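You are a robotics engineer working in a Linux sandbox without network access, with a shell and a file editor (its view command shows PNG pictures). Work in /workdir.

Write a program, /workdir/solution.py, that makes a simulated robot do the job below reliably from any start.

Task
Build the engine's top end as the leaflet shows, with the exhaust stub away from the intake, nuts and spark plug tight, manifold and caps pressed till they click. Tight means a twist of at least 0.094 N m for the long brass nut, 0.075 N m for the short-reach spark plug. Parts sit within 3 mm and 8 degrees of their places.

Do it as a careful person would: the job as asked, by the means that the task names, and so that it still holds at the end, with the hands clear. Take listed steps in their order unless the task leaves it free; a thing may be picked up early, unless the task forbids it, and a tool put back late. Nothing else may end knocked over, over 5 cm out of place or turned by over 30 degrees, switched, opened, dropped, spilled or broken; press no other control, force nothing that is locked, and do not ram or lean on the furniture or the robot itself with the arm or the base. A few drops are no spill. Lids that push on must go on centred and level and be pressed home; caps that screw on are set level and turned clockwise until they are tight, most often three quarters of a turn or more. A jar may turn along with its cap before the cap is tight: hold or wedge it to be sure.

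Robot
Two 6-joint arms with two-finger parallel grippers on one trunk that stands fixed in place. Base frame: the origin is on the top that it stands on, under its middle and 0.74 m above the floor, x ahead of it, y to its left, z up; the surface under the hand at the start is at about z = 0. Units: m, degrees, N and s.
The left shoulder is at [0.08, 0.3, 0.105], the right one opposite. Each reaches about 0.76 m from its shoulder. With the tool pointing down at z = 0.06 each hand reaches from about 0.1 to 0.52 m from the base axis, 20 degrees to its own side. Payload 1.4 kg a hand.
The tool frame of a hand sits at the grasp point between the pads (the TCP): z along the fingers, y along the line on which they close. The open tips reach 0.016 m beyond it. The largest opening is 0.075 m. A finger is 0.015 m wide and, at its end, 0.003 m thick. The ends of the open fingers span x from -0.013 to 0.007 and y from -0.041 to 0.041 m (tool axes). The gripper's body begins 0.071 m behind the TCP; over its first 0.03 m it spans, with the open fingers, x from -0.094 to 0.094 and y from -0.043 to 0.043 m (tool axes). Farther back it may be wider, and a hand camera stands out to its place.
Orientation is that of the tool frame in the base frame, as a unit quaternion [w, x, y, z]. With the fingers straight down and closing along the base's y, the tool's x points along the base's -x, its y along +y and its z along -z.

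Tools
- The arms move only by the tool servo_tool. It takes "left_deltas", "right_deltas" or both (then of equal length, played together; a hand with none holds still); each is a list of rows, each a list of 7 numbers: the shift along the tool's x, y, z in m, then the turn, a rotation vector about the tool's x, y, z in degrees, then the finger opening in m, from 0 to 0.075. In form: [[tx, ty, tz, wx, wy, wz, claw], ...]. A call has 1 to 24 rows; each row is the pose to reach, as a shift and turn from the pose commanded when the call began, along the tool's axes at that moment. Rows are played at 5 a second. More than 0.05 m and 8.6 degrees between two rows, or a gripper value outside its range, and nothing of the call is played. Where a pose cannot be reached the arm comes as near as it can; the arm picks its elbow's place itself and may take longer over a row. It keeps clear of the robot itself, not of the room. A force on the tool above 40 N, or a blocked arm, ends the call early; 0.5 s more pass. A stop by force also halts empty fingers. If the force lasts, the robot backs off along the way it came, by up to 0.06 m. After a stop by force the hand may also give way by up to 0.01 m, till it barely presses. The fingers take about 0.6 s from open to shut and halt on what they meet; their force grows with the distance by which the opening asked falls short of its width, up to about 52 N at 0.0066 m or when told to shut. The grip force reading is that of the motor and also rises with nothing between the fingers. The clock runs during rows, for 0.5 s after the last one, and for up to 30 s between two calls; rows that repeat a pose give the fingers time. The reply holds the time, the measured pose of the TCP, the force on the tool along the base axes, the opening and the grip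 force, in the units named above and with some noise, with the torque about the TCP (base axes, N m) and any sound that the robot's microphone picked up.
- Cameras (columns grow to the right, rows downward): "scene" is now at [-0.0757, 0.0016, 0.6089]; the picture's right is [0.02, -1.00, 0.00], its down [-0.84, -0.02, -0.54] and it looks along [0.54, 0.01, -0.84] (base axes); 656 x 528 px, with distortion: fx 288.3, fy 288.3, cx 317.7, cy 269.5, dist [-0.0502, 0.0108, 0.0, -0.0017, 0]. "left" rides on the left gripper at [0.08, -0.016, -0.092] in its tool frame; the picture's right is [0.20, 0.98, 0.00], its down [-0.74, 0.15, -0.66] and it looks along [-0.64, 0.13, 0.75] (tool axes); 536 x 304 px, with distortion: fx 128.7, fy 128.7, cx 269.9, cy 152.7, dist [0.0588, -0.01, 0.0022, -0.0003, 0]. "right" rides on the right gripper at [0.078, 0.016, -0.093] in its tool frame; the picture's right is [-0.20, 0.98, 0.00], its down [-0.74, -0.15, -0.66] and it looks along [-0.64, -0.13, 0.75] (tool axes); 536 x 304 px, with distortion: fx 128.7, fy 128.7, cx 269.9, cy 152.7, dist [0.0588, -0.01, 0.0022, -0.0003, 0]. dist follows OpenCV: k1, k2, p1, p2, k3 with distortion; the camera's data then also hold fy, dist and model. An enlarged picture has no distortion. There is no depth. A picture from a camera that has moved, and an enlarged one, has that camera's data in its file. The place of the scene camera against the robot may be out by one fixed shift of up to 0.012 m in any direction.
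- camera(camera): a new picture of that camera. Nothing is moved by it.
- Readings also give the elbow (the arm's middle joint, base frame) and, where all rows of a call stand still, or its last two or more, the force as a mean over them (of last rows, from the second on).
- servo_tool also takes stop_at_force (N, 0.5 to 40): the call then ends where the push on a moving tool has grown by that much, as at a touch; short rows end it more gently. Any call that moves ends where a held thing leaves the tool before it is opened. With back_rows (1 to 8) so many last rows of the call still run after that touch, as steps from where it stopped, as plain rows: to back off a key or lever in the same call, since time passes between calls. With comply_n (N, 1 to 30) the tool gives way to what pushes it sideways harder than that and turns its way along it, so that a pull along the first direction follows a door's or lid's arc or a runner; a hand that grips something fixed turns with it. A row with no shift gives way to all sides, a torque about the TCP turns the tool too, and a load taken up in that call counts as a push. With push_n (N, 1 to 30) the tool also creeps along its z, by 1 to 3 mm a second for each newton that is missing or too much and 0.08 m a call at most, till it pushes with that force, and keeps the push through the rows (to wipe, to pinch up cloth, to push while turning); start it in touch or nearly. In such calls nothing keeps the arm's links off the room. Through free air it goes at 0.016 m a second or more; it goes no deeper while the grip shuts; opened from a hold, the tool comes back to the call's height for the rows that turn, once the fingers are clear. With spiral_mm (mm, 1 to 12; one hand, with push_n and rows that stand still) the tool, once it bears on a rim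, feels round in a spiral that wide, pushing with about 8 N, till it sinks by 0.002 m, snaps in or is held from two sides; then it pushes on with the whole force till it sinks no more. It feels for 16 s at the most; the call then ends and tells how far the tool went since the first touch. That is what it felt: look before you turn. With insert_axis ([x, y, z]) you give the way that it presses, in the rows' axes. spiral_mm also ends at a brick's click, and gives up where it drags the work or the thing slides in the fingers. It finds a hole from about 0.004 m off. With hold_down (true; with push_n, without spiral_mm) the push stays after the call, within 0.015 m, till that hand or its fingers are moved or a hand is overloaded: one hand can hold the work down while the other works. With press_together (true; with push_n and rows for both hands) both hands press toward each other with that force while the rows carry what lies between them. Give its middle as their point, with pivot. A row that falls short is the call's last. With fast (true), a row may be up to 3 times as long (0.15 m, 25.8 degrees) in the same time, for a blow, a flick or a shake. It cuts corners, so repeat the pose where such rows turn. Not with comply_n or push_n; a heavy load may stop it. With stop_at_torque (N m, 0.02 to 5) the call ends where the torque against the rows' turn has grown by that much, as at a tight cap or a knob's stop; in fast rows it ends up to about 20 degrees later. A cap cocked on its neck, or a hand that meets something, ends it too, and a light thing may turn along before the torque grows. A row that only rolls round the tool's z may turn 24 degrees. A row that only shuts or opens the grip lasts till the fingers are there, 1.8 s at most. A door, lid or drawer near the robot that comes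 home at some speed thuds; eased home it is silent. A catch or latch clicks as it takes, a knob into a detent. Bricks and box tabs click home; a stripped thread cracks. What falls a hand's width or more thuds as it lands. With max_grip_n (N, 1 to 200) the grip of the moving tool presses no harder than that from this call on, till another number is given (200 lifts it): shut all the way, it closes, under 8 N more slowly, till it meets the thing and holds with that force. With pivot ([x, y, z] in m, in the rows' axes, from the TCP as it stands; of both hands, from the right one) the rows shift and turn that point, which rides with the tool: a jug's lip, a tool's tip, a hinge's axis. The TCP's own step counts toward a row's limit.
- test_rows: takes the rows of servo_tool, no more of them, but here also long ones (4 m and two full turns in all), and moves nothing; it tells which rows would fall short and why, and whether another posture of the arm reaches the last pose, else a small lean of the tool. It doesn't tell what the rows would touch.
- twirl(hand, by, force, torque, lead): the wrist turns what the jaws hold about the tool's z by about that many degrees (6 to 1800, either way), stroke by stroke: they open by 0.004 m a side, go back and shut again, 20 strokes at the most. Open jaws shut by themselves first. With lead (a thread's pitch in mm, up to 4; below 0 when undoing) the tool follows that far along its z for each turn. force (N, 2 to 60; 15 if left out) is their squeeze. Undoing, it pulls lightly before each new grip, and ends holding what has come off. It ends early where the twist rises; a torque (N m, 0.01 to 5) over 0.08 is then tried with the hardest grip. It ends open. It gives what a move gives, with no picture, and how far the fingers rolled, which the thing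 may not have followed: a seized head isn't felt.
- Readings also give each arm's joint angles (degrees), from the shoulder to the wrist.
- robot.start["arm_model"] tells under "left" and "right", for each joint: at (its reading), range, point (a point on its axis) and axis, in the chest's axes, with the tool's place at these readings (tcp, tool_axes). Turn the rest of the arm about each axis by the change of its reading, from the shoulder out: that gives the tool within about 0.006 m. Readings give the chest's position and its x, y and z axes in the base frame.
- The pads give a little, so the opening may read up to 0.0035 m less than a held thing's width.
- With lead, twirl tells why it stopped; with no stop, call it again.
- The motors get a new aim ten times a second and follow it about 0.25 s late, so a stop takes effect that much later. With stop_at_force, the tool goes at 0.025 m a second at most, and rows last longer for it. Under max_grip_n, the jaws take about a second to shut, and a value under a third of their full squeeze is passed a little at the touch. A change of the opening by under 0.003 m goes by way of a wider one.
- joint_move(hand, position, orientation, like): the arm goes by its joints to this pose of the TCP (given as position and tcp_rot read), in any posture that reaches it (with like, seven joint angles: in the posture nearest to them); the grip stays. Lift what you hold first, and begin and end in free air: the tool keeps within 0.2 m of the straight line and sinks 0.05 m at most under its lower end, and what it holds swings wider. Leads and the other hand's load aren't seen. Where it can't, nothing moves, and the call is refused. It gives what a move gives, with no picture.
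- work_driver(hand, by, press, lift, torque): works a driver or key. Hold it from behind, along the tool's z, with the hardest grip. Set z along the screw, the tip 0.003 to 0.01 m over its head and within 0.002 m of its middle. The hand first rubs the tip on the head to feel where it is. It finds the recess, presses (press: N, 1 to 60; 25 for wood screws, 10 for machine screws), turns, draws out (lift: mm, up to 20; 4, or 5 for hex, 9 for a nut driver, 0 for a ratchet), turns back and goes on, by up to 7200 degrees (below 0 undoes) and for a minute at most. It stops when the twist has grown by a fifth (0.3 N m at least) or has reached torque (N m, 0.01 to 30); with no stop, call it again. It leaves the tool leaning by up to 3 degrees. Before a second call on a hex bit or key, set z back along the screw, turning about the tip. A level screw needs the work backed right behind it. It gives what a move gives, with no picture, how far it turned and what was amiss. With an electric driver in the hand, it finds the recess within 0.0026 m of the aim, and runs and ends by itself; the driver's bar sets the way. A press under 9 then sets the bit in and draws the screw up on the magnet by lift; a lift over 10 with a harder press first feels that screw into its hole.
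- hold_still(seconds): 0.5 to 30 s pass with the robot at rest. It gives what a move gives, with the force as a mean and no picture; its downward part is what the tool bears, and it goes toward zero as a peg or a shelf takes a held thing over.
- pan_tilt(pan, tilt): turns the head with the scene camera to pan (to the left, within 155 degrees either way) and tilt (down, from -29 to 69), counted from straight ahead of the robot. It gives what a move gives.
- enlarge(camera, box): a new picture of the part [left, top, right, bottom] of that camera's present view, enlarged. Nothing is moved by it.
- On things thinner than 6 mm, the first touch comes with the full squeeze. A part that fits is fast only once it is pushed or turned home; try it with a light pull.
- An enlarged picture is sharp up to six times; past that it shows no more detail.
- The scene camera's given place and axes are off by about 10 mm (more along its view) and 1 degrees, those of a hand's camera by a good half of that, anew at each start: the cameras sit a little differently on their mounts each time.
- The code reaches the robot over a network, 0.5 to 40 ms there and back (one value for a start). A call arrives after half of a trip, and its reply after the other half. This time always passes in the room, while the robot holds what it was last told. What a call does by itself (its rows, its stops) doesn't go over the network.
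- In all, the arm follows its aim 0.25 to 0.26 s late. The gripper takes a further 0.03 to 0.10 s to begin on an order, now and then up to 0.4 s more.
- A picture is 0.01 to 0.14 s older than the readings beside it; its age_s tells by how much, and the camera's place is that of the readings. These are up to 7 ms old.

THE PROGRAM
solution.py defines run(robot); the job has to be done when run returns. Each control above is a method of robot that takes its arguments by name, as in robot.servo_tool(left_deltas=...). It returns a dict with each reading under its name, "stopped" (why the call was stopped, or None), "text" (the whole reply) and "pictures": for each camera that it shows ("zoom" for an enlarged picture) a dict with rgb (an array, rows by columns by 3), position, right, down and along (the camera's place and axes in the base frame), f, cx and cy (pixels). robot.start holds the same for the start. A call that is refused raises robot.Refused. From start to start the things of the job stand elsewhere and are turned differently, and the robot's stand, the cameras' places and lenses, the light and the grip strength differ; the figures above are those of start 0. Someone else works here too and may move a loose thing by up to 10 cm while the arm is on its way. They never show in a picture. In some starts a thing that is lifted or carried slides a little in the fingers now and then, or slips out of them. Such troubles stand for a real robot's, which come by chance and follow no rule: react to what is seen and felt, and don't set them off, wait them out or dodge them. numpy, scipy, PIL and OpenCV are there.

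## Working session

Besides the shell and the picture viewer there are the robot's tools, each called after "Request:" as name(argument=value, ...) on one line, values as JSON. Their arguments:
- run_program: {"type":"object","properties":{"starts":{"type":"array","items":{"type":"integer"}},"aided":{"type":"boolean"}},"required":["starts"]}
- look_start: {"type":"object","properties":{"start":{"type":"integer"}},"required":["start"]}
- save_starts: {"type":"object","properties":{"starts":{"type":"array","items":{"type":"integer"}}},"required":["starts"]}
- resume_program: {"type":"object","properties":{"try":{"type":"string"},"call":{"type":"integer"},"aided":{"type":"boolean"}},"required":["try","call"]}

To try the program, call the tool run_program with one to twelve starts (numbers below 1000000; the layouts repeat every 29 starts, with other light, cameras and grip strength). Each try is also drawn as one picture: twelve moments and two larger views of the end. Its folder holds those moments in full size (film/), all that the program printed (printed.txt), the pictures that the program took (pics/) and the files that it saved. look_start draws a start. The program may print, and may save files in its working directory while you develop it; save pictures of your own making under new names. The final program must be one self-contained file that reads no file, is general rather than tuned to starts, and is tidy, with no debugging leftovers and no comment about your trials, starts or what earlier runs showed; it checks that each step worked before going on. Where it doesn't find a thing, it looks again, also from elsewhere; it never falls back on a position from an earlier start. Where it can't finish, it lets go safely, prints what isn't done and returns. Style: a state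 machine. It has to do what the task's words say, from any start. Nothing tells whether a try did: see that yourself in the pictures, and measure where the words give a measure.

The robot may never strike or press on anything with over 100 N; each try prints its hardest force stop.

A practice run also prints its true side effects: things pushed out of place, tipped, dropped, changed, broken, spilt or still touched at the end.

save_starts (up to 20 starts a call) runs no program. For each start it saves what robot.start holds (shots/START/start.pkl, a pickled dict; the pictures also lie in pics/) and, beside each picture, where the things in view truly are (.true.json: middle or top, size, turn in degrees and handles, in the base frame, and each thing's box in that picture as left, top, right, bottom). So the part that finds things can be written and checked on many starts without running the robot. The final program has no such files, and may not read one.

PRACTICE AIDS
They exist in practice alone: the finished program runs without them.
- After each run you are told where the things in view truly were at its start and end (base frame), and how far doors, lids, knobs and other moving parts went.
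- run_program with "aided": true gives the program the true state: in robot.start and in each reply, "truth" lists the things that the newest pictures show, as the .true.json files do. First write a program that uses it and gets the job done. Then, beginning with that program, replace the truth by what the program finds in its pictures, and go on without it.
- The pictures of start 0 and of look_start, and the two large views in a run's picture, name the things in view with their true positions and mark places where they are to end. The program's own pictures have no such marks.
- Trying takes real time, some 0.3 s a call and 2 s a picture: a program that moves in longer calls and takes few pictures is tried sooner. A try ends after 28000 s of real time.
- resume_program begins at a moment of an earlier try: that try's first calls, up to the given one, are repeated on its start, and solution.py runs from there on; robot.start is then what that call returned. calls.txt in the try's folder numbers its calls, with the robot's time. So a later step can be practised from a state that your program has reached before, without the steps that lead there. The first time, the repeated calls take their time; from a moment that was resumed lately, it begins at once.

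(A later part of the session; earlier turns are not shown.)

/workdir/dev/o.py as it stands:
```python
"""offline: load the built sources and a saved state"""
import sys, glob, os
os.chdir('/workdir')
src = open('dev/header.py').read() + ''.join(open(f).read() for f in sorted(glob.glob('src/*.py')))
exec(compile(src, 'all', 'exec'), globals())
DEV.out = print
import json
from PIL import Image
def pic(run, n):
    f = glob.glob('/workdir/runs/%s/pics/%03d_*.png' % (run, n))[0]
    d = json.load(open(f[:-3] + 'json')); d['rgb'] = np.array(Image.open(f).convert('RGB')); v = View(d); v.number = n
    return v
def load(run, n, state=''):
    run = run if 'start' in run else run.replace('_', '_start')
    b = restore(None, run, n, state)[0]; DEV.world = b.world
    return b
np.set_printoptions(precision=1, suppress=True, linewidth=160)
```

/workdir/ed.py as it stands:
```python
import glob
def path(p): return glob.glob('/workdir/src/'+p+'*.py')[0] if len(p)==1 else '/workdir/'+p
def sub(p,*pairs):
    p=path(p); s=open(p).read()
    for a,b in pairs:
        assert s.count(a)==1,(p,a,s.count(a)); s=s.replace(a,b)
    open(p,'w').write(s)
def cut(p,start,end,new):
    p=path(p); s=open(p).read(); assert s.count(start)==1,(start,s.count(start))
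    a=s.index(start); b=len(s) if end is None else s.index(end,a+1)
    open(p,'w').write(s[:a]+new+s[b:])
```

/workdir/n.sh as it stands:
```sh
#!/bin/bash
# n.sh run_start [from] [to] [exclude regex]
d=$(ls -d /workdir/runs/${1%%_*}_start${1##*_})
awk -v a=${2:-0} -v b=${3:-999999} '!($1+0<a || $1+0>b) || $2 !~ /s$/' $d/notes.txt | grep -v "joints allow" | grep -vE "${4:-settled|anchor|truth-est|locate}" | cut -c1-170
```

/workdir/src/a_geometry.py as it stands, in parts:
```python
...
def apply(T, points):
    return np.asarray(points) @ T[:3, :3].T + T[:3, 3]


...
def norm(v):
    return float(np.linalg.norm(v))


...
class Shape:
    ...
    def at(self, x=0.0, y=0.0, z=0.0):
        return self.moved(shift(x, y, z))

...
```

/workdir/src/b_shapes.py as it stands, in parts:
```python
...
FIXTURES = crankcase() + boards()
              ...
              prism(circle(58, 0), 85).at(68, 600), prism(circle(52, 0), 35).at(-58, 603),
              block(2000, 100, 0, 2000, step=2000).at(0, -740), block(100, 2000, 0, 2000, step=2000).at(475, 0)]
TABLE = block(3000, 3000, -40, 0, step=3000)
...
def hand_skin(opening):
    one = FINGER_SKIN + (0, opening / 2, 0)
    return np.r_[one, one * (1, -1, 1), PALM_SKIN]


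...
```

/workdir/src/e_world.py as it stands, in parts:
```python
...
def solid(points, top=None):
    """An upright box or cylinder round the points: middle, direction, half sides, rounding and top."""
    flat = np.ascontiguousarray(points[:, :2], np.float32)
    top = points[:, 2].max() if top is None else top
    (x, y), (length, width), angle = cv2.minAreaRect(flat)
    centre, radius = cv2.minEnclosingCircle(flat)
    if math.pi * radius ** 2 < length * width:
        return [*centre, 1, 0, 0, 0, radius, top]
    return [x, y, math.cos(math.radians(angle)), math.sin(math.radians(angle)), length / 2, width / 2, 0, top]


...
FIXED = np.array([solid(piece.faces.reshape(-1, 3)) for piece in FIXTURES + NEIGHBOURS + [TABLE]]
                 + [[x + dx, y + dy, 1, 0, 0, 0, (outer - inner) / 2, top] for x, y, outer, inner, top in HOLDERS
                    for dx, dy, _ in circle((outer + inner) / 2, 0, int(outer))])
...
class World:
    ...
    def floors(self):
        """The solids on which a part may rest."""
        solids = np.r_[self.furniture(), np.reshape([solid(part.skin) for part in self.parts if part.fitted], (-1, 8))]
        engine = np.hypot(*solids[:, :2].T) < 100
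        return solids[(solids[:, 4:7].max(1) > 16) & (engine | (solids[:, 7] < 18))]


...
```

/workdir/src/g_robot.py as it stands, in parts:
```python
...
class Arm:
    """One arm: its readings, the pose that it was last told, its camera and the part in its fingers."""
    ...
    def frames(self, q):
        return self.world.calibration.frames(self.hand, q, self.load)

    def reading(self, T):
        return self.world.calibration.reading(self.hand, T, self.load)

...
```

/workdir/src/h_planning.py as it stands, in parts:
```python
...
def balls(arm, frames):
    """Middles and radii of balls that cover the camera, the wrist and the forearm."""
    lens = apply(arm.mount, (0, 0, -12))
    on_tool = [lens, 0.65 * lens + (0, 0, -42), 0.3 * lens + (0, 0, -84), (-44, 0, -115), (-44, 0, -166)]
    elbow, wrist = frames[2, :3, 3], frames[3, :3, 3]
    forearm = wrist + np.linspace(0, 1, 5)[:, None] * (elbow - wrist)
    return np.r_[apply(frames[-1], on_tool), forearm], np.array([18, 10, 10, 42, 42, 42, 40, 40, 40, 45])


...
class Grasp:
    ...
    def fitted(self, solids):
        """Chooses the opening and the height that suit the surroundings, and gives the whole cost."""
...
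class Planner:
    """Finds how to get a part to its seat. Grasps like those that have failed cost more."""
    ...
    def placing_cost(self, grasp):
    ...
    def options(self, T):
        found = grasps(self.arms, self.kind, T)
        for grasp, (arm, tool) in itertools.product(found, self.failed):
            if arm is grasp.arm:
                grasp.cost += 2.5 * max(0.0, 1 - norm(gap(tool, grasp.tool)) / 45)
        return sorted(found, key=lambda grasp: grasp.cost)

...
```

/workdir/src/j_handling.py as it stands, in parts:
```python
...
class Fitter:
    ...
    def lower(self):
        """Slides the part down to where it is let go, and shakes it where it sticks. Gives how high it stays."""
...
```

View /workdir/tmp/a.png

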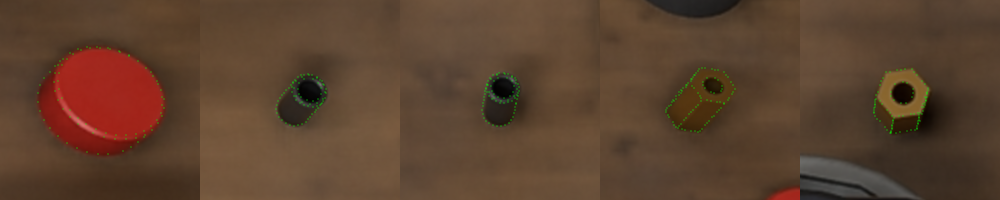

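```bash
cd /workdir; cat > tmp/t.py <<'EOF'
exec(open('/workdir/dev/o.py').read())
b=load('012_1',43,'SEARCH'); w=b.world; w.parts=[]
print(w.floors()); print(FIXED[len(FIXTURES):len(FIXTURES)+7])
EOF
python3 tmp/t.py; sed -n 1,220p src/a_geometry.py
```

```text
[[   0.   -25.     0.     1.    95.    62.     0.     8. ]
 [   0.     0.     0.     1.    39.1   29.1    0.    84. ]
 [  -0.    -0.     1.    -0.    26.1   37.3    0.    78. ]
 [   0.     0.     1.     0.     0.     0.    16.5  121.2]
 [   0.   -82.     1.     0.     0.     0.    22.    79.5]
 [   0.   -52.5    0.     1.    52.5   20.8    0.    56. ]
 [  43.7    0.     0.     1.    32.3    7.7    0.    76.1]
 [ -29.5    0.     0.     1.    31.     3.5    0.    74.8]
 [  34.4  230.4    0.     1.    95.     3.5    0.    17. ]
 [ -17.9  230.4    0.     1.   110.    82.5    0.     9. ]
 [  -7.8 -290.3    0.     1.   100.    92.5    0.     9. ]
 [ -52.8  154.4    0.     1.     2.9   37.5    0.    17. ]
 [ -52.8  196.6    0.     1.     2.9   37.5    0.    17. ]
 [ -52.8  264.6    0.     1.     2.9   37.5    0.    17. ]
 [ -52.8  306.8    0.     1.     2.9   37.5    0.    17. ]
 [1500.     0.     1.     0.     0.     0.  1500.     0. ]
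 [-200.2 -404.8    1.     0.    34.   100.     0.     2.1]
 [-200.4  195.2    1.     0.    34.   100.     0.     2.1]
 [ 324.   -22.2    0.     1.   217.5  100.     0.    17.4]]
[[ 372.  420.    0.    1.  110.   60.    0.  100.]
 [ 360. -408.    1.    0.    0.    0.   42.   70.]
 [  68.  600.    1.    0.    0.    0.   58.   85.]
 [ -58.  603.    1.    0.    0.    0.   52.   35.]
 [   0. -740.    0.    1.   50. 1000.    0. 2000.]
 [ 475.    0.    0.    1. 1000.   50.    0. 2000.]
 [1500.    0.    1.    0.    0.    0. 1500.    0.]]
"""Builds the top end of the engine. Lengths are in millimetres, angles in degrees."""
import collections
import copy
import enum
import itertools
import math
import re

import cv2
import numpy as np

cv2.setNumThreads(1)


# ---------------------------------------------------------------- poses

def rot(vector):
    """The rotation matrix of a rotation vector."""
    return cv2.Rodrigues(np.radians(np.asarray(vector, float)))[0]


def rotvec(R):
    return np.degrees(cv2.Rodrigues(np.ascontiguousarray(R[:3, :3]))[0][:, 0])


def pose(R=None, p=(0, 0, 0)):
    T = np.eye(4)
    T[:3, 3] = p
    if R is not None:
        T[:3, :3] = R[:3, :3]
    return T


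def shift(x=0.0, y=0.0, z=0.0):
    return pose(None, (x, y, z))


def turn(axis, angle):
    """A turn about the x, y or z axis (0, 1, 2)."""
    i, j = (axis + 1) % 3, (axis + 2) % 3
    T = np.eye(4)
    T[i, i] = T[j, j] = math.cos(math.radians(angle))
    T[j, i] = math.sin(math.radians(angle))
    T[i, j] = -T[j, i]
    return T


def inv(T):
    return pose(T[:3, :3].T, -T[:3, :3].T @ T[:3, 3])


def apply(T, points):
    return np.asarray(points) @ T[:3, :3].T + T[:3, 3]


def unit(v):
    return v / (np.linalg.norm(v, axis=-1, keepdims=True) + 1e-12)


def norm(v):
    return float(np.linalg.norm(v))


def nudged(T, step):
    """T shifted by step[:3] and turned about its own origin by step[3:], both in outer axes."""
    return pose(rot(step[3:6]) @ T[:3, :3], T[:3, 3] + step[:3])


def about(T, middle):
    """The poses that small steps about a point of it give to a frame, as a function of the step."""
    centred, back = T @ shift(*middle), shift(*-np.asarray(middle))
    return lambda x: nudged(centred, x) @ back


def gap(A, B):
    """The step that nudges A onto B."""
    return np.r_[B[:3, 3] - A[:3, 3], rotvec(B[:3, :3] @ A[:3, :3].T)]


def spread_in(T, deviations):
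    """The covariance of a step with these deviations along and about the axes of a pose."""
    axes = np.kron(np.eye(2), T[:3, :3]) * deviations
    return axes @ axes.T


def yaw_of(T):
    return math.degrees(math.atan2(T[1, 0] - T[0, 1], T[0, 0] + T[1, 1]))


def tilt_of(T):
    return math.degrees(math.acos(max(-1.0, min(1.0, T[2, 2]))))


def wrap(angle, period=360.0):
    return (angle + period / 2) % period - period / 2


# ---------------------------------------------------------------- shapes

def circle(radius, z, sides=24):
    a = (np.arange(sides) + 0.5) * 2 * np.pi / sides
    return np.c_[radius * np.cos(a), radius * np.sin(a), np.full(sides, z)]


def oblong(length, width, z, corner=0.0):
    arc = np.radians([0, 22.5, 45, 67.5, 90] if corner else [45])
    points = [(sx * (length / 2 - corner) + corner * math.cos(a), sy * (width / 2 - corner) + corner * math.sin(a), z)
              for k, (sx, sy) in enumerate(((1, 1), (-1, 1), (-1, -1), (1, -1))) for a in arc + k * np.pi / 2]
    return np.array(points)


class Shape:
    """Four-cornered faces, and points along their edges with the normals on either side."""

    def __init__(self, faces, edges):
        self.faces = faces
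        self.normals = unit(np.cross(faces[:, 2] - faces[:, 0], faces[:, 3] - faces[:, 1]))
        self.edges = edges

    def __add__(self, other):
        return Shape(np.concatenate([self.faces, other.faces]), np.concatenate([self.edges, other.edges]))

    def __radd__(self, other):
        return self

    def moved(self, T):
        edges = self.edges @ T[:3, :3].T
        edges[:, 0] += T[:3, 3]
        faces = apply(T, self.faces)
        return Shape(faces if np.linalg.det(T) > 0 else faces[:, ::-1], edges)

    def at(self, x=0.0, y=0.0, z=0.0):
        return self.moved(shift(x, y, z))

    def where(self, keep):
        """The same body with only those edge points for which keep(x, y, z) holds."""
        return Shape(self.faces, self.edges[keep(*self.edges[:, 0].T)])

    def dots(self, spacing):
        """Points all over the skin, about that far apart."""
        points = [self.faces.reshape(-1, 3)]
        for a, b, c, d in self.faces:
            u = np.linspace(0, 1, 2 + int(max(norm(b - a), norm(c - d)) / spacing))[:, None, None]
            v = np.linspace(0, 1, 2 + int(max(norm(d - a), norm(c - b)) / spacing))[:, None]
            points.append(((a + u * (b - a)) * (1 - v) + (d + u * (c - d)) * v).reshape(-1, 3))
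        points = np.concatenate(points)
        return points[np.unique(np.floor(points / (0.75 * spacing)), axis=0, return_index=True)[1]]


def loft(rings, step=2.5):
    """The skin over anticlockwise rings that run up the outside of a body."""
    rings = np.array(rings, float)
    after = np.roll(rings, -1, 1)
    faces = np.stack([rings[:-1], after[:-1], after[1:], rings[1:]], 2)
    normals = unit(np.cross(faces[:, :, 2] - faces[:, :, 0], faces[:, :, 3] - faces[:, :, 1]))
    first = 0 if np.allclose(rings[0], rings[-1]) else 1
    lines = [np.stack([rings[:-1], after[:-1], np.roll(normals, 1, 0), normals], 2)[first:],
             np.stack([rings[:-1], rings[1:], np.roll(normals, 1, 1), normals], 2)]
    lines = np.concatenate([each.reshape(-1, 4, 3) for each in lines])
    lines = lines[(lines[:, 2] * lines[:, 3]).sum(1) < 0.9995]
    counts = np.ceil(np.linalg.norm(lines[:, 1] - lines[:, 0], axis=1) / step).astype(int)
    edges = np.repeat(lines, counts, 0)
    along = np.concatenate([(np.arange(n) + 0.5) / n for n in counts])
    edges[:, 1] -= edges[:, 0]
    edges[:, 0] += along[:, None] * edges[:, 1]
    edges[:, 1] = unit(edges[:, 1])
    return Shape(faces.reshape(-1, 4, 3), edges)


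def lathe(profile, sides=24, step=2.5):
    return loft([circle(r, z, sides) for r, z in profile], step)


def prism(ring, top, step=2.5):
    up = np.array([0, 0, top - ring[0, 2]])
    middle = np.broadcast_to(ring.mean(0), ring.shape)
    return loft([middle, ring, ring + up, middle + up], step)


def block(length, width, bottom, top, corner=0.0, step=2.5):
    return prism(oblong(length, width, bottom, corner), top, step)


def rim(ring, step=2.5):
    """The edge of a hole in a face that looks up."""
    edges = prism(ring - (0, 0, 1), ring[0, 2], step).edges
    edges = edges[edges[:, 0, 2] > ring[0, 2] - 0.01]
    edges[:, 2], edges[:, 3] = (0, 0, 1), (0, 0, 0.5)
    return Shape(np.zeros((0, 4, 3)), edges)


def hidden(points, eye, bodies, slack=0.7):
    """Which of the points lie behind one of the bodies, each a (shape, pose), as seen from the eye."""
    rays = (points - eye).astype(np.float32)
    rays *= 1 - slack / np.linalg.norm(rays, axis=1, keepdims=True)
    covered = np.zeros(len(points), bool)
    for shape, T in bodies:
        faces = shape.faces - apply(inv(T), eye)
        depth = (faces[:, 0] * shape.normals).sum(1)
        front = depth < 0
        faces = faces[front]
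        own = rays @ T[:3, :3].astype(np.float32)
        inside = own @ (shape.normals[front] / depth[front, None]).T.astype(np.float32) > 1
        walls = np.cross(faces, np.roll(faces, -1, 1)).astype(np.float32)
        for k in range(4):
            inside &= own @ walls[:, k].T <= 0
        covered |= inside.any(1)
    return covered


def outline(shape, T, eye, others=(), most=500):
    """The edge points of a shape that show from the eye, and their directions, in the shape's frame."""
    point, along, first, second = shape.edges.transpose(1, 0, 2)
    sight = apply(inv(T), eye) - point
    a, b = (first * sight).sum(1) > 0, (second * sight).sum(1) > 0
    chosen = np.flatnonzero((a != b) | (a & ((first * second).sum(1) < 0.85)))
    if len(chosen) > most:
        chosen = chosen[np.linspace(0, len(chosen) - 1, most).astype(int)]
    chosen = chosen[~hidden(apply(T, point[chosen]), eye, [(shape, T), *others])]
    return point[chosen], along[chosen]
```

```bash
cd /workdir; cat > tmp/t.py <<'EOF'
exec(open('/workdir/dev/o.py').read())
class X(Exception): pass
for run,n,row in (('012_1',47,23),('012_2',43,24),('012_0',None,17),('012_12',None,14)):
    if n is None:
        stop={'012_0':243,'012_12':413}[run]
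        fs=sorted(glob.glob('marks/%s/*.pkl'%run.replace('_','_start')),key=os.path.getmtime); f=[x for x in fs if int(os.path.basename(x)[:4])<stop][-1]; n=int(os.path.basename(f)[:4]); st=os.path.basename(f)[5:-4]
    else: st='SEARCH'
    b=load(run,n,st); print(run,n,st)
    def play(self,path,claws=None,**o):
        if self.hand=='left' or len(path)<row-1: self.aim=self.q=self.sent=path[-1]; return
        print(len(path))
        for k in range(max(0,row-6),min(row+1,len(path))):
            F=self.frames(path[k]); m,r=balls(self,F)
            print(k+1,path[k],'skin',apply(F[-1],hand_skin(60))[:,1].min().round(),'balls',(m[:,1]-r).min().round(),(m[:,1]-r).argmin(),'motor',apply(F[3],(74,0,70)))
        raise X
    Arm.play=play
    try: getattr(b,st.lower())()
    except X: pass
    except Exception as e: print(repr(e))
EOF
python3 tmp/t.py
```

```text
012_1 47 SEARCH
30
18 [-75.2 -34.6  32.3  59.1  -0.4  59.2] skin -661.0 balls -622.0 3 motor [-144.  -614.5  362. ]
19 [-79.4 -34.   32.7  60.4  -0.4  62.5] skin -663.0 balls -625.0 3 motor [-158.7 -620.   355.2]
20 [-83.6 -33.4  33.1  61.7  -0.4  65.7] skin -664.0 balls -625.0 3 motor [-173.9 -624.2  348.3]
21 [-87.8 -32.8  33.5  63.1  -0.4  69. ] skin -663.0 balls -625.0 3 motor [-189.5 -627.1  341.5]
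22 [-92.  -32.3  33.9  64.4  -0.5  72.3] skin -660.0 balls -624.0 3 motor [-205.4 -628.7  334.7]
23 [-96.1 -31.7  34.3  65.8  -0.5  75.6] skin -655.0 balls -622.0 3 motor [-221.5 -628.8  327.9]
24 [-100.3  -31.1   34.7   67.1   -0.5   78.9] skin -647.0 balls -619.0 3 motor [-237.6 -627.5  321.2]
012_2 43 SEARCH
31
19 [-74.4 -33.8  32.3  60.5   0.8  66.8] skin -655.0 balls -617.0 3 motor [-148.  -608.4  361.8]
20 [-78.3 -33.2  32.7  61.9   0.9  70.3] skin -657.0 balls -619.0 3 motor [-161.7 -614.   355. ]
21 [-82.2 -32.6  33.1  63.2   0.9  73.8] skin -658.0 balls -620.0 3 motor [-175.9 -618.6  348.2]
22 [-86.1 -32.   33.4  64.5   0.9  77.3] skin -658.0 balls -620.0 3 motor [-190.6 -621.9  341.4]
23 [-90.  -31.4  33.8  65.9   1.   80.9] skin -655.0 balls -620.0 3 motor [-205.6 -624.   334.6]
24 [-93.9 -30.8  34.2  67.2   1.   84.4] skin -651.0 balls -618.0 3 motor [-220.7 -624.9  327.8]
25 [-97.8 -30.2  34.6  68.6   1.1  87.9] skin -644.0 balls -619.0 0 motor [-236.  -624.5  321.1]
012_0 242 SEARCH
33
12 [-87.4  -2.  -24.8  84.3  -1.3 -21.6] skin -650.0 balls -615.0 3 motor [-235.6 -611.4  497. ]
13 [-81.8   0.6 -28.3  84.3  -1.3 -24.1] skin -662.0 balls -624.0 3 motor [-204.7 -618.6  501.9]
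14 [-76.2   3.2 -31.8  84.3  -1.3 -26.7] skin -669.0 balls -630.0 3 motor [-172.2 -622.5  506.2]
15 [-70.6   5.8 -35.2  84.3  -1.4 -29.2] skin -671.0 balls -633.0 3 motor [-138.6 -622.9  510. ]
16 [-65.    8.4 -38.7  84.2  -1.4 -31.8] skin -672.0 balls -632.0 3 motor [-104.3 -619.5  513.2]
17 [-59.4  11.  -42.1  84.2  -1.4 -34.3] skin -667.0 balls -627.0 3 motor [ -69.7 -612.1  515.8]
18 [-53.8  13.6 -45.6  84.2  -1.5 -36.9] skin -659.0 balls -618.0 3 motor [ -35.3 -600.8  517.9]
012_12 412 SEARCH
38
9 [-93.2 -16.2  -4.2  84.2  -3.  -48.4] skin -646.0 balls -609.0 3 motor [-263.6 -611.5  457.3]
10 [-87.6 -14.2  -6.2  83.9  -3.  -48.6] skin -656.0 balls -619.0 3 motor [-238.5 -620.9  460.1]
11 [-82.  -12.2  -8.1  83.6  -2.9 -48.7] skin -663.0 balls -627.0 3 motor [-211.7 -627.8  462.7]
12 [-76.4 -10.2 -10.   83.4  -2.8 -48.8] skin -669.0 balls -632.0 3 motor [-183.5 -631.9  464.9]
13 [-70.7  -8.2 -12.   83.1  -2.7 -49. ] skin -672.0 balls -635.0 3 motor [-154.  -633.   466.9]
14 [-65.1  -6.2 -13.9  82.9  -2.7 -49.1] skin -671.0 balls -634.0 3 motor [-123.7 -630.9  468.6]
15 [-59.5  -4.2 -15.8  82.6  -2.6 -49.3] skin -666.0 balls -631.0 3 motor [ -93.  -625.4  469.9]
```

```bash
cd /workdir; ./n.sh 012_6 40 215 "settled|anchor|locate|stops so far': '[0-9], the hardest at [0-9]* N'}|found" | cut -c1-150 | head -120
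```

```text
43 64s == SEARCH dowel
47 72s looked 2 306
47 72s == SEARCH dowel
53 90s looked 2 147
53 90s == SEARCH dowel
57 101s looked 2 94
57 101s == SEARCH dowel
61 110s looked 3 60
61 110s == SEARCH dowel
65 122s looked 2 39
65 122s == SEARCH dowel
67 129s looked 1 24
67 129s == SEARCH dowel
71 139s looked 2 16
71 139s == SEARCH dowel
74 151s looked 1 10
74 151s == SEARCH dowel
77 162s looked 1 6
77 162s == SEARCH dowel
80 171s looked 1 3
80 171s == SEARCH dowel
83 182s looked 1 0
83 182s == SEARCH dowel
83 182s == CHOOSE dowel
83 182s plan 1.48 right 300 20 23.70 False [32.2 -287.1 18.4] None
83 182s == APPROACH dowel
85 190s refind dowel 0.73 [0.25 -0.06 0.01] z 8.95 tilt 0.08 [-0.62 -0.11 -0.11] 1.00
85 190s    truth-est [-0.91 0.42 0.68] z [0.01 0.03] tilt 0 yaw -151.00
85 190s plan 1.50 right 330 20 23.70 False [32.5 -287.1 18.5] None
85 190s == TAKE dowel
89 194s closed 7.70 [-0.01 0.71 -0.16 0.09 -0.21 -0.17]
90 196s == OFFER dowel
90 196s placing 1.08 -45.00 0 (0, 0)
94 198s inspect 2 0.54 [0.31 -0.09 -0.44 -0.64 -0.36 -0.24]
94 198s    truth-est [-0.73 0.65 -0.13] z [0.19 0.20] tilt 0 yaw 171.00
94 198s    truth-est [-0.73 0.65 -0.13] z [0.19 0.20] tilt 0 yaw 171.00
94 198s placing 1.43 -45.00 0 (0, 0)
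94 198s == ALIGN dowel
97 201s == LAY dowel
98 202s peck [0.91 -0.19 92.2 -0.40 0.06 0.09] sunk 6.27
99 204s lower 0 [1.07 -0.57 74.7 -0.51 0.41 0.08]
100 205s lower 0 [1.46 -0.34 58.4 -0.52 0.50 0.07]
101 206s lower 0 [1.61 0.01 42.1 -0.36 0.41 0.09]
102 207s lower 0 [1.58 -0.06 26.7 -0.29 0.25 0.08]
103 208s lower 0 [1.69 0.02 12.8 -0.11 -0.13 0.02]
104 210s lower 0 [1.76 0.15 0.45 -0.08 -0.16 0.12]
104 210s == RELEASE dowel
104 210s released [1.76 0.15 0.45 -0.08 -0.16 0.12]
106 213s == CHECK dowel
107 213s check dowel 0.64 [0.03 0.85 5.54 0.78 0.62 0.33] [-0.43 -0.24 -0.28] 1.00
107 213s    truth-est [-0.70 -0.40 -5.40] z [0.08 0.10] tilt 0 yaw 171.00
109 217s check dowel 0.43 [-0.00 0.12 -0.16 0.03 0.08 -0.02] [-0.67 -0.23 -0.27] 1.00
109 217s    truth-est [-0.55 0.22 0.29] z [0.08 0.10] tilt 0 yaw 171.00
109 217s == REGRIP dowel
113 229s == OFFER dowel
113 229s placing 1.46 -45.00 0 (0, 0)
115 229s inspect 2 0.53 [-0.68 0.27 6.33 -0.22 -0.63 -0.10]
115 229s    truth-est [-0.26 0.64 -0.00] z [0.18 0.20] tilt 0 yaw 172.00
115 229s    truth-est [-0.26 0.64 -0.00] z [0.18 0.20] tilt 0 yaw 172.00
115 229s placing 1.39 -60.00 0 (0, 0)
115 229s == ALIGN dowel
118 232s == LAY dowel
119 234s peck [0.55 0.46 96.2 0.28 -0.25 0.13] sunk 2.35
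120 239s stir [0.62 -0.32 92.8 -0.15 -0.11 -0.24] sunk 5.68
121 240s lower 0 [0.72 -0.09 81.0 -0.24 0.15 -0.09]
122 241s lower 0 [0.58 -0.20 67.8 -0.30 0.28 -0.08]
123 242s lower 0 [0.74 -0.18 54.3 -0.33 0.35 -0.08]
124 243s lower 0 [1.04 -0.09 40.6 -0.25 0.17 -0.07]
125 244s lower 0 [0.99 -0.34 28.6 -0.17 -0.02 -0.05]
126 246s lower 0 [1.33 -0.25 18.5 -0.05 -0.24 -0.13]
127 247s lower 0 [1.33 -0.28 8.21 -0.00 -0.36 -0.10]
128 248s lower 0 [1.21 -0.20 0.13 0.11 -0.60 -0.09]
128 248s == RELEASE dowel
128 248s released [1.21 -0.20 0.13 0.11 -0.60 -0.09]
130 251s == CHECK dowel
131 251s check dowel 0.63 [-0.28 0.55 3.43 1.51 0.09 0.01] [-0.47 -0.24 -0.29] 1.00
131 251s    truth-est [-0.26 0.04 -3.29] z [0.08 0.10] tilt 0 yaw 157.00
133 256s check dowel 0.38 [-0.14 -0.37 -0.82 0.29 0.04 0.00] [-0.71 -0.22 -0.27] 1.00
133 256s    truth-est [-0.37 0.76 0.95] z [0.08 0.10] tilt 0 yaw 157.00
133 256s == REGRIP dowel
137 267s !! {'stopped': 'stopped in row 10 (right hand): the force on the tool passed its limit at 40 N (the readings are from after the stop); the co
137 267s SETBACK stopped in row 10 (right hand): the force on the tool passed its limit at 40 N (the readings are from after the stop); the commanded 
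137 267s == RECOVER dowel
137 267s == RELEASE dowel
137 267s released [1.76 -5.35 5.64 -7.93 2.17 4.91]
139 271s == CHECK dowel
140 271s check dowel 0.65 [-0.21 0.55 1.05 -0.14 0.47 0.37] [-0.66 -0.24 -0.29] 1.00
140 271s    truth-est [-0.37 -0.24 -0.91] z [0.08 0.10] tilt 0 yaw 156.00
140 271s FITTED dowel
140 271s == CHOOSE dowel
140 271s plan 1.96 right 60 25 23.70 False [11.4 -315.7 18.4] None
140 271s == APPROACH dowel
142 277s refind dowel 0.51 [0.38 -0.31 0.01] z 8.95 tilt 0.15 [-0.86 -0.06 -0.01] 0.90
142 277s    truth-est [-1.24 1.40 0.67] z [0.01 0.03] tilt 0 yaw -40.00
142 277s plan 1.95 right 45 25 23.70 False [11.8 -316.1 18.5] None
142 277s == TAKE dowel
148 284s closed 8.00 [-4.46 0.11 -0.93 0.75 0.90 -2.04]
149 285s == OFFER dowel
149 285s placing 2.31 120.00 0 (0, 0)
152 290s inspect 1 0.76 [-5.33 -0.20 -0.19 0.02 -12.8 0.04]
152 290s    truth-est [2.46 -1.23 2.33] z [0.19 0.21] tilt 1 yaw 80.00
152 290s placing 3.93 135.00 0 (0, 0)
152 290s == OFFER dowel
152 290s placing 3.93 135.00 0 (0, 0)
155 292s inspect 1 0.73 [-0.62 -0.16 1.02 0.03 0.35 0.02]
155 292s    truth-est [1.08 -0.32 4.09] z [0.19 0.21] tilt 12 yaw 95.00
155 292s placing 4.09 135.00 0 (0, 0)
155 292s == ALIGN dowel
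158 295s == LAY dowel
159 296s peck [-1.49 0.36 94.5 0.69 0.96 -2.26] sunk 4.00
160 297s lower 0 [-1.83 0.90 85.6 1.12 0.52 -2.34]
161 298s lower 0 [-0.61 -0.11 84.7 1.58 -0.61 -2.52]
162 301s lower 1 [-0.42 -0.20 85.8 1.46 -0.55 -2.50]
163 305s lower 2 [-0.65 -0.09 85.9 1.15 -0.26 -2.26]
164 308s lower 3 [-1.04 0.17 85.9 1.45 -0.22 -2.04]
165 311s lower 4 [-1.36 0.52 85.9 1.25 -0.38 -2.10]
166 312s == OFFER dowel
166 312s placing 4.09 135.00 0 (0, 0)
167 312s inspect 1 0.74 [0.26 -0.01 -0.37 0.13 -0.11 0.10]
167 312s    truth-est [1.70 -0.07 3.58] z [0.19 0.21] tilt 12 yaw 96.00
```

```bash
cd /workdir; X="settled|anchor|locate|stops so far': '[0-9], the hardest at [0-9]* N'}|found|== (SEARCH|ALIGN|LAY|RELEASE|CHECK|CHOOSE|APPROACH|TAKE|OFFER)|looked|lower 0|placing"; ./n.sh 012_6 168 420 "$X" | cut -c1-130 | grep -v "lower [123]" | uniq | head -70
```

```text
170 315s peck [0.03 0.18 95.7 0.76 0.68 -2.04] sunk 2.82
171 320s stir [1.55 -0.77 95.8 1.46 0.38 -2.19] sunk 2.67
173 321s inspect 1 0.73 [-0.10 -0.07 0.23 0.08 0.20 0.06]
173 321s    truth-est [1.05 -0.57 3.90] z [0.19 0.21] tilt 12 yaw 96.00
177 325s peck [-0.51 1.00 95.7 0.83 0.32 -2.35] sunk 2.78
178 330s stir [-1.79 0.92 92.8 0.84 0.69 -2.23] sunk 5.73
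184 345s lower 4 [-0.70 0.46 85.6 1.11 -0.54 -2.35]
186 346s inspect 1 0.73 [0.18 -0.03 -0.23 0.17 -0.19 0.14]
186 346s    truth-est [0.82 -0.15 3.96] z [0.19 0.21] tilt 11 yaw 97.00
190 350s peck [-0.45 -0.37 95.7 0.68 0.47 -1.91] sunk 2.81
191 355s stir [1.15 -3.17 95.9 1.07 0.57 -2.28] sunk 2.61
193 356s inspect 1 0.70 [-0.32 0.02 0.24 -0.07 -0.19 -0.04]
193 356s    truth-est [1.46 -0.20 4.70] z [0.19 0.21] tilt 11 yaw 97.00
197 360s peck [0.79 -0.01 95.5 1.15 0.57 -2.18] sunk 2.97
198 364s stir [-0.39 0.78 94.5 1.29 0.34 -2.11] sunk 4.03
205 382s lower 4 [-0.74 0.63 84.3 1.38 -0.28 -2.07]
207 384s inspect 1 0.75 [0.46 0.02 -0.23 0.04 0.28 0.03]
207 384s    truth-est [1.62 0.06 3.95] z [0.19 0.21] tilt 10 yaw 99.00
211 388s peck [0.34 -0.93 95.7 0.48 0.76 -2.04] sunk 2.79
212 392s stir [1.38 -3.40 95.9 1.20 0.81 -2.40] sunk 2.60
214 393s inspect 1 0.76 [0.33 0.00 -0.40 -0.02 0.05 -0.02]
214 393s    truth-est [1.38 -0.53 3.29] z [0.19 0.21] tilt 10 yaw 99.00
218 397s peck [0.20 -0.05 96.2 1.15 0.62 -2.30] sunk 2.33
219 402s stir [2.02 0.93 95.9 1.89 0.02 -2.39] sunk 2.61
220 403s == SET_DOWN dowel
225 411s plan 1.57 right 45 30 23.70 False [-138.7 56.8 17.8] None
227 413s refind dowel 0.68 [0.46 -0.85 -0.78] z 6.78 tilt 14.01 [-0.57 -0.19 -0.28] 1.00
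227 413s    truth-est [0.78 -0.66 -6.89] z [0.00 0.02] tilt 0 yaw 51.00
227 413s plan 1.53 right 45 25 23.70 False [-138.3 56.0 17.1] None
233 419s closed 0.00 [-0.04 -0.73 2.89 0.99 0.58 -2.20]
233 419s SETBACK the fingers missed the part
233 419s == RECOVER dowel
237 428s == SURVEY dowel
293 556s plan 1.91 left 225 -40 23.70 False [-138.3 56.0 17.1] None
296 567s refind dowel 0.20 [0.50 -1.71 -0.44] z 6.37 tilt 13.12 [-0.78 -0.11 -0.22] 1.00
296 567s    truth-est [-0.81 1.07 -6.46] z [0.00 0.02] tilt 0 yaw 49.00
296 567s SETBACK the part isn't where it was seen
296 567s == RECOVER dowel
296 567s == SURVEY dowel
352 704s plan 4.34 left 180 50 23.70 True [120.1 27.5 4.60] None
355 714s refind dowel 0.19 [0.02 2.34 1.52] z 0.68 tilt 94.08 [-0.71 -0.20 -0.27] 1.00
355 714s    truth-est [-100.6 -55.3 83.0] z [0.08 0.10] tilt 0 yaw 156.00
355 714s SETBACK the part isn't where it was seen
355 714s == RECOVER dowel
355 714s == SURVEY dowel
411 850s plan 10.95 right 180 65 23.70 True [103.5 19.1 3.31] None
414 859s refind dowel 0.33 [16.1 7.53 1.44] z -0.27 tilt 91.33 [-0.42 -0.24 -0.31] 1.00
414 859s    truth-est [-100.2 -52.1 84.4] z [0.08 0.10] tilt 0 yaw 156.00
414 859s SETBACK the part isn't where it was seen
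414 859s == RECOVER dowel
414 859s == SURVEY dowel
  File "solution.py", line 2258, in run
    b.work(State.WAKE)
    ~~~~~~^^^^^^^^^^^^
  File "solution.py", line 1955, in work
    snapshot(self, state)  #D
    ~~~~~~~~^^^^^^^^^^^^^
  File "solution.py", line 50, in snapshot
    if time.time() - DEV.wall > DEV.limit or os.path.exists('/workdir/STOP'): raise TimeoutError('dev limit')
                                                                              ^^^^^^^^^^^^^^^^^^^^^^^^^^^^^^^
TimeoutError: dev limit
```

```bash
cd /workdir; X="settled|anchor|locate|stops so far': '[0-9], the hardest at [0-9]* N'}|== (SEARCH|ALIGN|LAY|RELEASE|CHECK|CHOOSE|APPROACH|TAKE|OFFER)|looked|lower 0|placing"; ./n.sh 012_12 0 412 "$X" | cut -c1-130 | grep -v "lower [123]" | uniq | head -150
```

```text
0 0s == WAKE dowel
7 5s mount left 0.75 [2.58 3.13 0.50 0.06 0.20 -0.10]
15 12s mount right 0.72 [-2.57 0.96 7.46 0.10 0.06 -0.61]
20 15s leaflet 0.81 [235.6 -24.3 0.62 0.00 -0.34 -0.28]
20 15s == SURVEY dowel
33 16s found cylinder 0.83 [150.7 158.9 28.0] 108.35 0.30
33 16s found base gasket 0.86 [-47.7 182.7 13.9] 91.27 0.87
33 16s found head gasket 0.83 [-36.5 277.8 18.7] 86.50 0.49
33 16s found red cap 0.79 [166.6 -414.1 5.81] 2.11 0.05
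33 16s found suppressor cap 0.82 [-64.7 -343.0 30.6] -1.31 0.03
33 16s found spark plug 0.51 [26.0 -316.0 43.0] 74.59 0.13
33 16s found reed valve 0.46 [-13.7 -80.4 96.3] -0.16 119.13
33 16s found nut 0.77 [191.8 -69.4 9.02] 42.61 0.02
33 16s found nut 0.72 [111.2 -81.0 9.01] 77.19 0.03
33 16s found washer 0.69 [6.14 196.8 10.5] 0.10 0.03
33 16s found washer 0.64 [35.1 254.8 18.5] 0.61 0.01
33 16s found washer 0.64 [35.2 158.6 18.5] -0.90 0.01
33 16s found washer 0.57 [35.8 308.2 18.5] 1.28 0.03
33 16s found dowel 0.70 [-66.2 -236.5 18.5] 7.75 0.09
33 16s found dowel 0.43 [13.5 -103.9 60.8] 98.26 89.87
47 72s found head 0.55 [-227.8 308.6 41.0] 0.50 89.56
53 92s found manifold 0.44 [-225.4 -415.0 21.3] -0.21 111.08
58 106s found nut 0.67 [88.9 15.2 8.93] 77.83 0.03
65 120s found nut 0.66 [197.2 -382.6 8.99] 38.92 0.04
65 120s plan 1.47 right 15 20 23.70 False [-66.2 -236.5 18.5] None
67 125s refind dowel 0.56 [0.52 -0.45 -0.12] z 8.84 tilt 0.12 [-0.53 -0.11 -0.14] 1.00
67 125s    truth-est [-0.99 1.06 0.82] z [0.01 0.03] tilt 0 yaw 146.00
67 125s plan 1.51 right 15 25 23.70 False [-65.7 -236.9 18.4] None
71 130s closed 7.90 [0.43 0.28 0.69 0.39 -0.04 -0.22]
76 136s inspect 2 0.51 [0.30 -0.10 -1.27 -0.26 -0.16 -0.15]
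76 136s    truth-est [-0.33 0.23 -0.05] z [0.18 0.20] tilt 1 yaw 40.00
80 140s peck [0.32 0.26 94.2 -0.11 0.15 -0.28] sunk 4.32
91 156s released [0.03 0.62 1.38 0.08 -0.57 -0.04]
94 160s check dowel 0.59 [0.10 0.51 5.73 1.80 -0.33 0.04] [-0.27 -0.24 -0.28] 1.00
94 160s    truth-est [-0.59 0.01 -5.58] z [0.08 0.10] tilt 0 yaw 39.00
96 165s check dowel 0.26 [-0.15 1.53 33.8 0.45 -0.04 0.58] [0.05 -0.14 -0.15] 0.70
96 165s    truth-est [-0.35 -1.24 -33.7] z [0.08 0.10] tilt 0 yaw 39.00
96 165s == REGRIP dowel
103 177s inspect 2 0.34 [-2.40 0.12 3.94 0.36 -1.58 0.18]
103 177s    truth-est [-0.33 -0.12 -2.56] z [0.18 0.20] tilt 0 yaw 37.00
103 177s SETBACK the part doesn't show in the fingers
103 177s == RECOVER dowel
105 177s inspect 2 0.37 [-2.59 -0.02 4.45 0.33 -1.04 0.14]
105 177s    truth-est [-0.17 -0.02 -2.32] z [0.18 0.20] tilt 0 yaw 37.00
105 177s SETBACK the part doesn't show in the fingers
105 177s == RECOVER dowel
105 177s == SET_DOWN dowel
111 191s plan 1.60 right 270 20 23.70 False [-160.1 -44.2 19.2] None
113 198s refind dowel 0.51 [1.48 0.03 -0.21] z 9.34 tilt 1.45 [-0.69 -0.10 -0.19] 1.00
113 198s    truth-est [2.21 1.50 -8.81] z [0.00 0.02] tilt 0 yaw -116.00
113 198s plan 1.61 right 285 20 23.70 False [-158.6 -44.2 18.9] None
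118 204s closed 7.90 [-0.56 0.09 -0.76 0.21 0.20 -0.21]
123 210s inspect 2 0.41 [-3.03 0.53 5.20 -0.51 -0.74 -0.17]
123 210s    truth-est [-0.48 0.40 -2.78] z [0.18 0.20] tilt 3 yaw 126.00
126 214s peck [0.55 -0.11 92.0 -0.29 0.12 -0.09] sunk 6.53
135 228s lower 4 [0.44 0.50 1.73 0.79 0.13 0.19]
135 228s released [0.44 0.50 1.73 0.79 0.13 0.19]
138 231s check dowel 0.62 [0.06 0.19 2.41 0.83 0.10 0.28] [-0.30 -0.24 -0.28] 1.00
138 231s    truth-est [-0.41 0.26 -2.30] z [0.08 0.10] tilt 0 yaw 126.00
138 231s FITTED dowel
138 231s plan 9.12 right 180 -55 23.70 False [13.5 -103.9 60.8] None
140 236s refind dowel 0.34 [39.1 -6.31 -48.9] z 6.97 tilt 90.75 [-0.18 -0.30 -0.34] 0.93
140 236s    truth-est [-32.9 84.5 77.3] z [0.08 0.10] tilt 0 yaw 126.00
140 236s SETBACK the part isn't where it was seen
140 236s == RECOVER dowel
142 238s == SURVEY dowel
173 288s found dowel 0.50 [48.2 -239.8 18.4] -0.26 0.09
173 288s plan 5.67 left 345 -40 16.70 False [48.2 -239.8 18.4] None
176 300s refind dowel 0.09 [-1.00 1.18 0.03] z 8.97 tilt 0.04 [-0.04 0.02 0.07] 0.44
176 300s    truth-est [51.4 -15.1 -14.4] z [-0.00 0.01] tilt 90 yaw -96.00
176 300s SETBACK the part isn't where it was seen
176 300s == RECOVER dowel
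176 300s == SURVEY dowel
207 349s found dowel 0.48 [95.8 -259.8 4.54] 2.37 87.21
207 349s plan 8.49 right 0 -90 23.70 True [95.8 -259.8 4.54] 90.00
209 364s refind dowel 0.55 [3.91 5.27 -1.78] z -2.09 tilt 89.81 [-0.66 -0.21 -0.28] 1.00
209 364s    truth-est [-1.26 0.80 1.38] z [-0.00 0.01] tilt 90 yaw -96.00
209 364s plan 10.88 right 0 65 23.70 True [99.8 -254.5 2.76] None
211 367s refind dowel 0.62 [1.31 -0.58 0.09] z -2.09 tilt 90.79 [-0.70 -0.18 -0.24] 1.00
211 367s    truth-est [-2.55 1.39 1.29] z [-0.00 0.01] tilt 90 yaw -96.00
211 367s plan 9.41 right 0 55 23.70 True [101.1 -255.1 2.85] None
216 372s closed 7.60 [-2.15 -0.24 0.04 -0.26 0.38 0.02]
221 381s inspect 1 0.54 [0.05 -0.37 -3.45 -0.11 0.46 -0.18]
221 381s    truth-est [-1.72 -0.40 1.69] z [0.19 0.21] tilt 180 yaw 113.00
225 385s peck [1.45 -0.66 96.9 0.23 -0.09 -0.40] sunk 1.62
226 390s stir [0.46 -0.85 96.5 0.44 -0.24 -0.23] sunk 2.03
228 391s inspect 1 0.51 [0.40 0.18 -0.55 -0.14 0.05 -0.19]
228 391s    truth-est [-1.40 0.35 0.56] z [0.19 0.21] tilt 179 yaw 112.00
231 394s peck [0.01 -0.91 93.9 -0.10 -0.27 -0.15] sunk 4.60
240 403s released [0.31 -0.19 -0.09 0.42 -0.33 -0.18]
243 407s check dowel 0.00 [0.00 0.00 0.00 0.00 0.00 0.00] [-0.39 -0.25 -0.28] 1.00
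243 407s    truth-est [-0.54 0.34 0.14] z [0.08 0.10] tilt 180 yaw 112.00
246 414s check dowel 0.62 [-0.15 0.46 -0.76 0.09 0.21 -0.29] [-0.46 -0.21 -0.29] 1.00
246 414s    truth-est [-0.41 -0.11 0.91] z [0.08 0.10] tilt 180 yaw 112.00
246 414s FITTED dowel
246 414s plan 3.88 left 0 30 72 True [-47.7 182.7 13.9] None
248 419s refind base gasket 0.79 [-2.30 -1.64 4.81] z 17.85 tilt 0.62 [-0.26 -0.58 0.02] 1.00
248 419s    truth-est [-0.56 0.29 -0.55] z [0.02 0.02] tilt 0 yaw -89.00
248 419s plan 2.62 left 0 30 72 True [-50.0 181.0 18.7] None
252 423s closed 57.60 [-0.79 1.34 0.37 0.38 0.32 0.03]
257 429s inspect 2 0.65 [1.28 0.42 3.41 1.02 -0.55 0.71]
257 429s    truth-est [-0.22 0.25 0.10] z [0.18 0.18] tilt 1 yaw -90.00
260 432s peck [1.06 1.30 88.2 0.14 -0.40 -0.05] sunk 5.80
268 440s released [0.61 0.03 8.37 -0.92 0.21 -0.13]
271 443s check base gasket 0.64 [0.51 1.37 -0.57 -1.28 0.90 0.57] [-0.39 -0.57 0.01] 1.00
271 443s    truth-est [-1.02 -0.04 1.20] z [0.08 0.09] tilt 0 yaw -90.00
271 443s FITTED base gasket
271 443s plan 1.94 left 180 -30 72 False [150.7 158.9 28.0] None
273 449s refind cylinder 0.74 [-0.63 -0.45 -0.24] z -0.54 tilt 0.32 [-0.06 -0.21 -0.25] 1.00
273 449s    truth-est [-2.63 6.99 0.40] z [0.00 0.06] tilt 0 yaw -72.00
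273 449s plan 6.41 left 180 10 72 False [150.1 158.4 27.7] 0.00
276 456s refind cylinder 0.91 [-0.24 0.81 0.05] z -0.29 tilt 0.07 [0.43 -0.23 -0.28] 1.00
276 456s    truth-est [-2.37 6.17 0.34] z [0.00 0.06] tilt 0 yaw -72.00
276 456s plan 2.46 left 180 -30 72 False [149.8 159.2 27.8] None
279 463s refind cylinder 0.75 [0.22 -0.52 -0.04] z -0.56 tilt 0.38 [-0.09 -0.21 -0.25] 1.00
279 463s    truth-est [-2.58 6.68 0.37] z [0.00 0.06] tilt 0 yaw -72.00
279 463s plan 6.48 left 0 0 72 False [150.1 158.7 27.7] 0.00
281 465s refind cylinder 0.84 [-0.06 0.53 1.03] z 0.41 tilt 0.49 [0.14 -0.22 -0.26] 1.00
281 465s    truth-est [-2.55 6.19 -0.66] z [0.00 0.06] tilt 0 yaw -72.00
281 465s plan 6.46 left 0 0 72 False [150.0 159.2 28.8] 0.00
286 471s closed 58.00 [-0.29 1.06 0.35 -0.16 0.33 -0.01]
287 472s == SET_DOWN cylinder
293 485s plan 2.09 left 180 -30 72 False [-166.0 -60.4 45.9] None
296 494s refind cylinder 0.14 [0.06 0.42 0.26] z 16.97 tilt 1.50 [-0.31 -0.19 -0.23] 1.00
296 494s    truth-est [-8.52 -12.7 -9.04] z [0.00 0.07] tilt 24 yaw 29.00
296 494s SETBACK the part isn't where it was seen
296 494s == RECOVER cylinder
296 494s == SURVEY cylinder
309 499s found cylinder 0.46 [236.0 -166.0 45.3] -95.43 179.61
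309 499s SETBACK there is no way to grip the part
309 499s == RECOVER cylinder
309 499s == SURVEY cylinder
340 572s found cylinder 0.61 [-13.2 -310.7 47.1] -178.91 84.61
340 572s SETBACK there is no way to grip the part
340 572s == RECOVER cylinder
340 572s == SURVEY cylinder
371 648s found cylinder 0.62 [-11.9 -313.5 47.5] -178.53 84.73
371 648s SETBACK there is no way to grip the part
371 648s == RECOVER cylinder
371 648s == SURVEY cylinder
```

```bash
cd /workdir; cat > tmp/e.py <<'EOF'
from ed import *
sub('e',('''    centre, radius = cv2.minEnclosingCircle(flat)
    if math.pi * radius ** 2 < length * width:
        return [*centre, 1, 0, 0, 0, radius, top]''','''    radius = float(np.linalg.norm(flat - (x, y), axis=1).max())
    if math.pi * radius ** 2 < length * width:
        return [x, y, 1, 0, 0, 0, radius, top]'''))
sub('b',('.at(0, -740)','.at(0, -686)'))
sub('h',('''    return np.r_[apply(frames[-1], on_tool), forearm], np.array([18, 10, 10, 42, 42, 42, 40, 40, 40, 45])''',
'''    return (np.r_[apply(frames[-1], on_tool), apply(frames[3], [(70, 0, 50)]), forearm],
            np.array([18, 10, 10, 42, 42, 38, 42, 40, 40, 40, 45]))'''))
EOF
PYTHONPATH=. python3 tmp/e.py; cat > tmp/t.py <<'EOF'
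exec(open('/workdir/dev/o.py').read())
for n,st in ((271,'APPROACH'),(273,'TAKE')):
    b=load('012_12',n,st); w=b.world
    P=Planner(w,b.rig.arms,b.step,b.part,[])
    for g in P.options(b.part.T):
        if abs(g.lean)<50: print(g.arm.hand,g.azimuth,g.lean,'%.1f %.1f %.1f'%(g.cost,g.fitted(P.solids),P.placing_cost(g)),g.arm.reading(g.tool))
    print()
EOF
python3 tmp/t.py
```

```text
left 180 0 0.2 0.2 inf [-17.4  38.7 -20.4  72.1   0.7  53.6]
left 180 -5 0.2 0.2 inf [-15.8  35.5 -15.9  68.   -3.5  55.2]
left 180 5 0.2 0.2 inf [-19.   42.2 -25.4  76.6   4.7  52. ]
left 180 -10 0.3 0.3 inf [-14.   32.5 -11.7  64.2  -7.8  56.7]
left 180 -15 0.4 0.4 inf [-12.2  29.9  -7.8  60.5 -12.2  58.1]
left 0 10 0.5 0.5 inf [  -2.6   24.5    4.2   57.9   -8.9 -111.8]
left 180 -20 0.5 0.5 inf [-10.2  27.6  -4.   57.  -16.8  59.4]
left 0 15 0.6 0.6 inf [  -0.6   23.5    7.2   54.5  -13.8 -110.2]
left 0 5 0.6 0.6 inf [  -4.7   25.8    0.9   61.4   -4.2 -113.7]
left 0 20 0.7 0.7 inf [   1.3   22.9   10.    51.2  -18.7 -108.6]
left 180 -25 0.7 0.7 inf [ -8.2  25.6  -0.5  53.5 -21.5  60.6]
left 0 25 0.9 0.9 inf [   3.2   22.7   12.5   48.   -23.7 -107.2]
left 180 -30 0.9 0.9 1.0 [ -6.2  23.8   2.9  50.2 -26.4  61.7]
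left 0 30 1.1 1.1 inf [   5.    22.9   14.9   44.8  -28.7 -105.9]
left 0 0 1.2 1.2 inf [  -6.7   27.5   -2.5   65.2    0.4 -115.6]
left 180 -35 1.2 1.2 1.1 [ -4.2  22.5   6.1  46.9 -31.3  62.7]
left 0 35 1.4 1.4 inf [   6.7   23.3   17.1   41.7  -33.8 -104.7]
left 180 -40 1.6 1.6 1.5 [ -2.2  21.4   9.1  43.5 -36.3  63.6]
left 0 40 1.8 1.8 inf [   8.2   24.2   19.    38.6  -38.9 -103.7]
left 180 -45 2.0 2.0 1.9 [ -0.2  20.6  12.   40.2 -41.4  64.3]
left 0 45 2.2 2.2 inf [   9.6   25.3   20.8   35.5  -43.9 -102.9]

left 0 0 0.2 0.2 inf [-17.5  39.  -20.8  72.4   0.3  53.7]
left 0 -5 0.2 0.2 inf [-15.8  35.8 -16.4  68.4  -3.9  55.3]
left 0 5 0.2 0.2 inf [-19.   42.5 -25.8  76.9   4.3  52.1]
left 0 -10 0.3 0.3 inf [-14.   32.9 -12.2  64.5  -8.2  56.7]
left 0 -15 0.4 0.4 inf [-12.2  30.3  -8.2  60.9 -12.6  58.1]
left 180 10 0.5 0.5 inf [  -2.6   24.7    4.1   58.    -9.3 -111.8]
left 0 -20 0.5 0.5 inf [-10.2  27.9  -4.5  57.3 -17.2  59.4]
left 180 5 0.6 0.6 inf [  -4.6   26.     0.8   61.6   -4.6 -113.5]
left 180 15 0.6 0.6 inf [  -0.6   23.8    7.1   54.6  -14.2 -110.1]
left 180 20 0.7 0.7 inf [   1.4   23.2    9.8   51.3  -19.1 -108.6]
left 0 -25 0.7 0.7 inf [ -8.3  25.9  -0.9  53.9 -21.9  60.6]
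left 180 25 0.9 0.9 inf [   3.2   23.    12.4   48.1  -24.1 -107.2]
left 0 -30 1.0 1.0 inf [ -6.3  24.2   2.5  50.6 -26.7  61.7]
left 180 0 1.1 1.1 inf [  -6.6   27.7   -2.6   65.3    0.  -115.5]
left 180 30 1.2 1.2 inf [   5.    23.2   14.8   45.   -29.1 -105.9]
left 0 -35 1.3 1.3 inf [ -4.2  22.8   5.7  47.2 -31.7  62.6]
left 180 35 1.5 1.5 inf [   6.7   23.7   16.9   41.9  -34.2 -104.8]
left 0 -40 1.6 1.6 inf [ -2.2  21.8   8.7  43.9 -36.7  63.5]
left 180 40 1.8 1.8 inf [   8.2   24.6   18.9   38.7  -39.2 -103.8]
left 0 -45 2.0 2.0 inf [ -0.2  21.   11.6  40.6 -41.7  64.2]
left 180 45 2.2 2.2 inf [   9.5   25.7   20.6   35.6  -44.3 -103. ]
```

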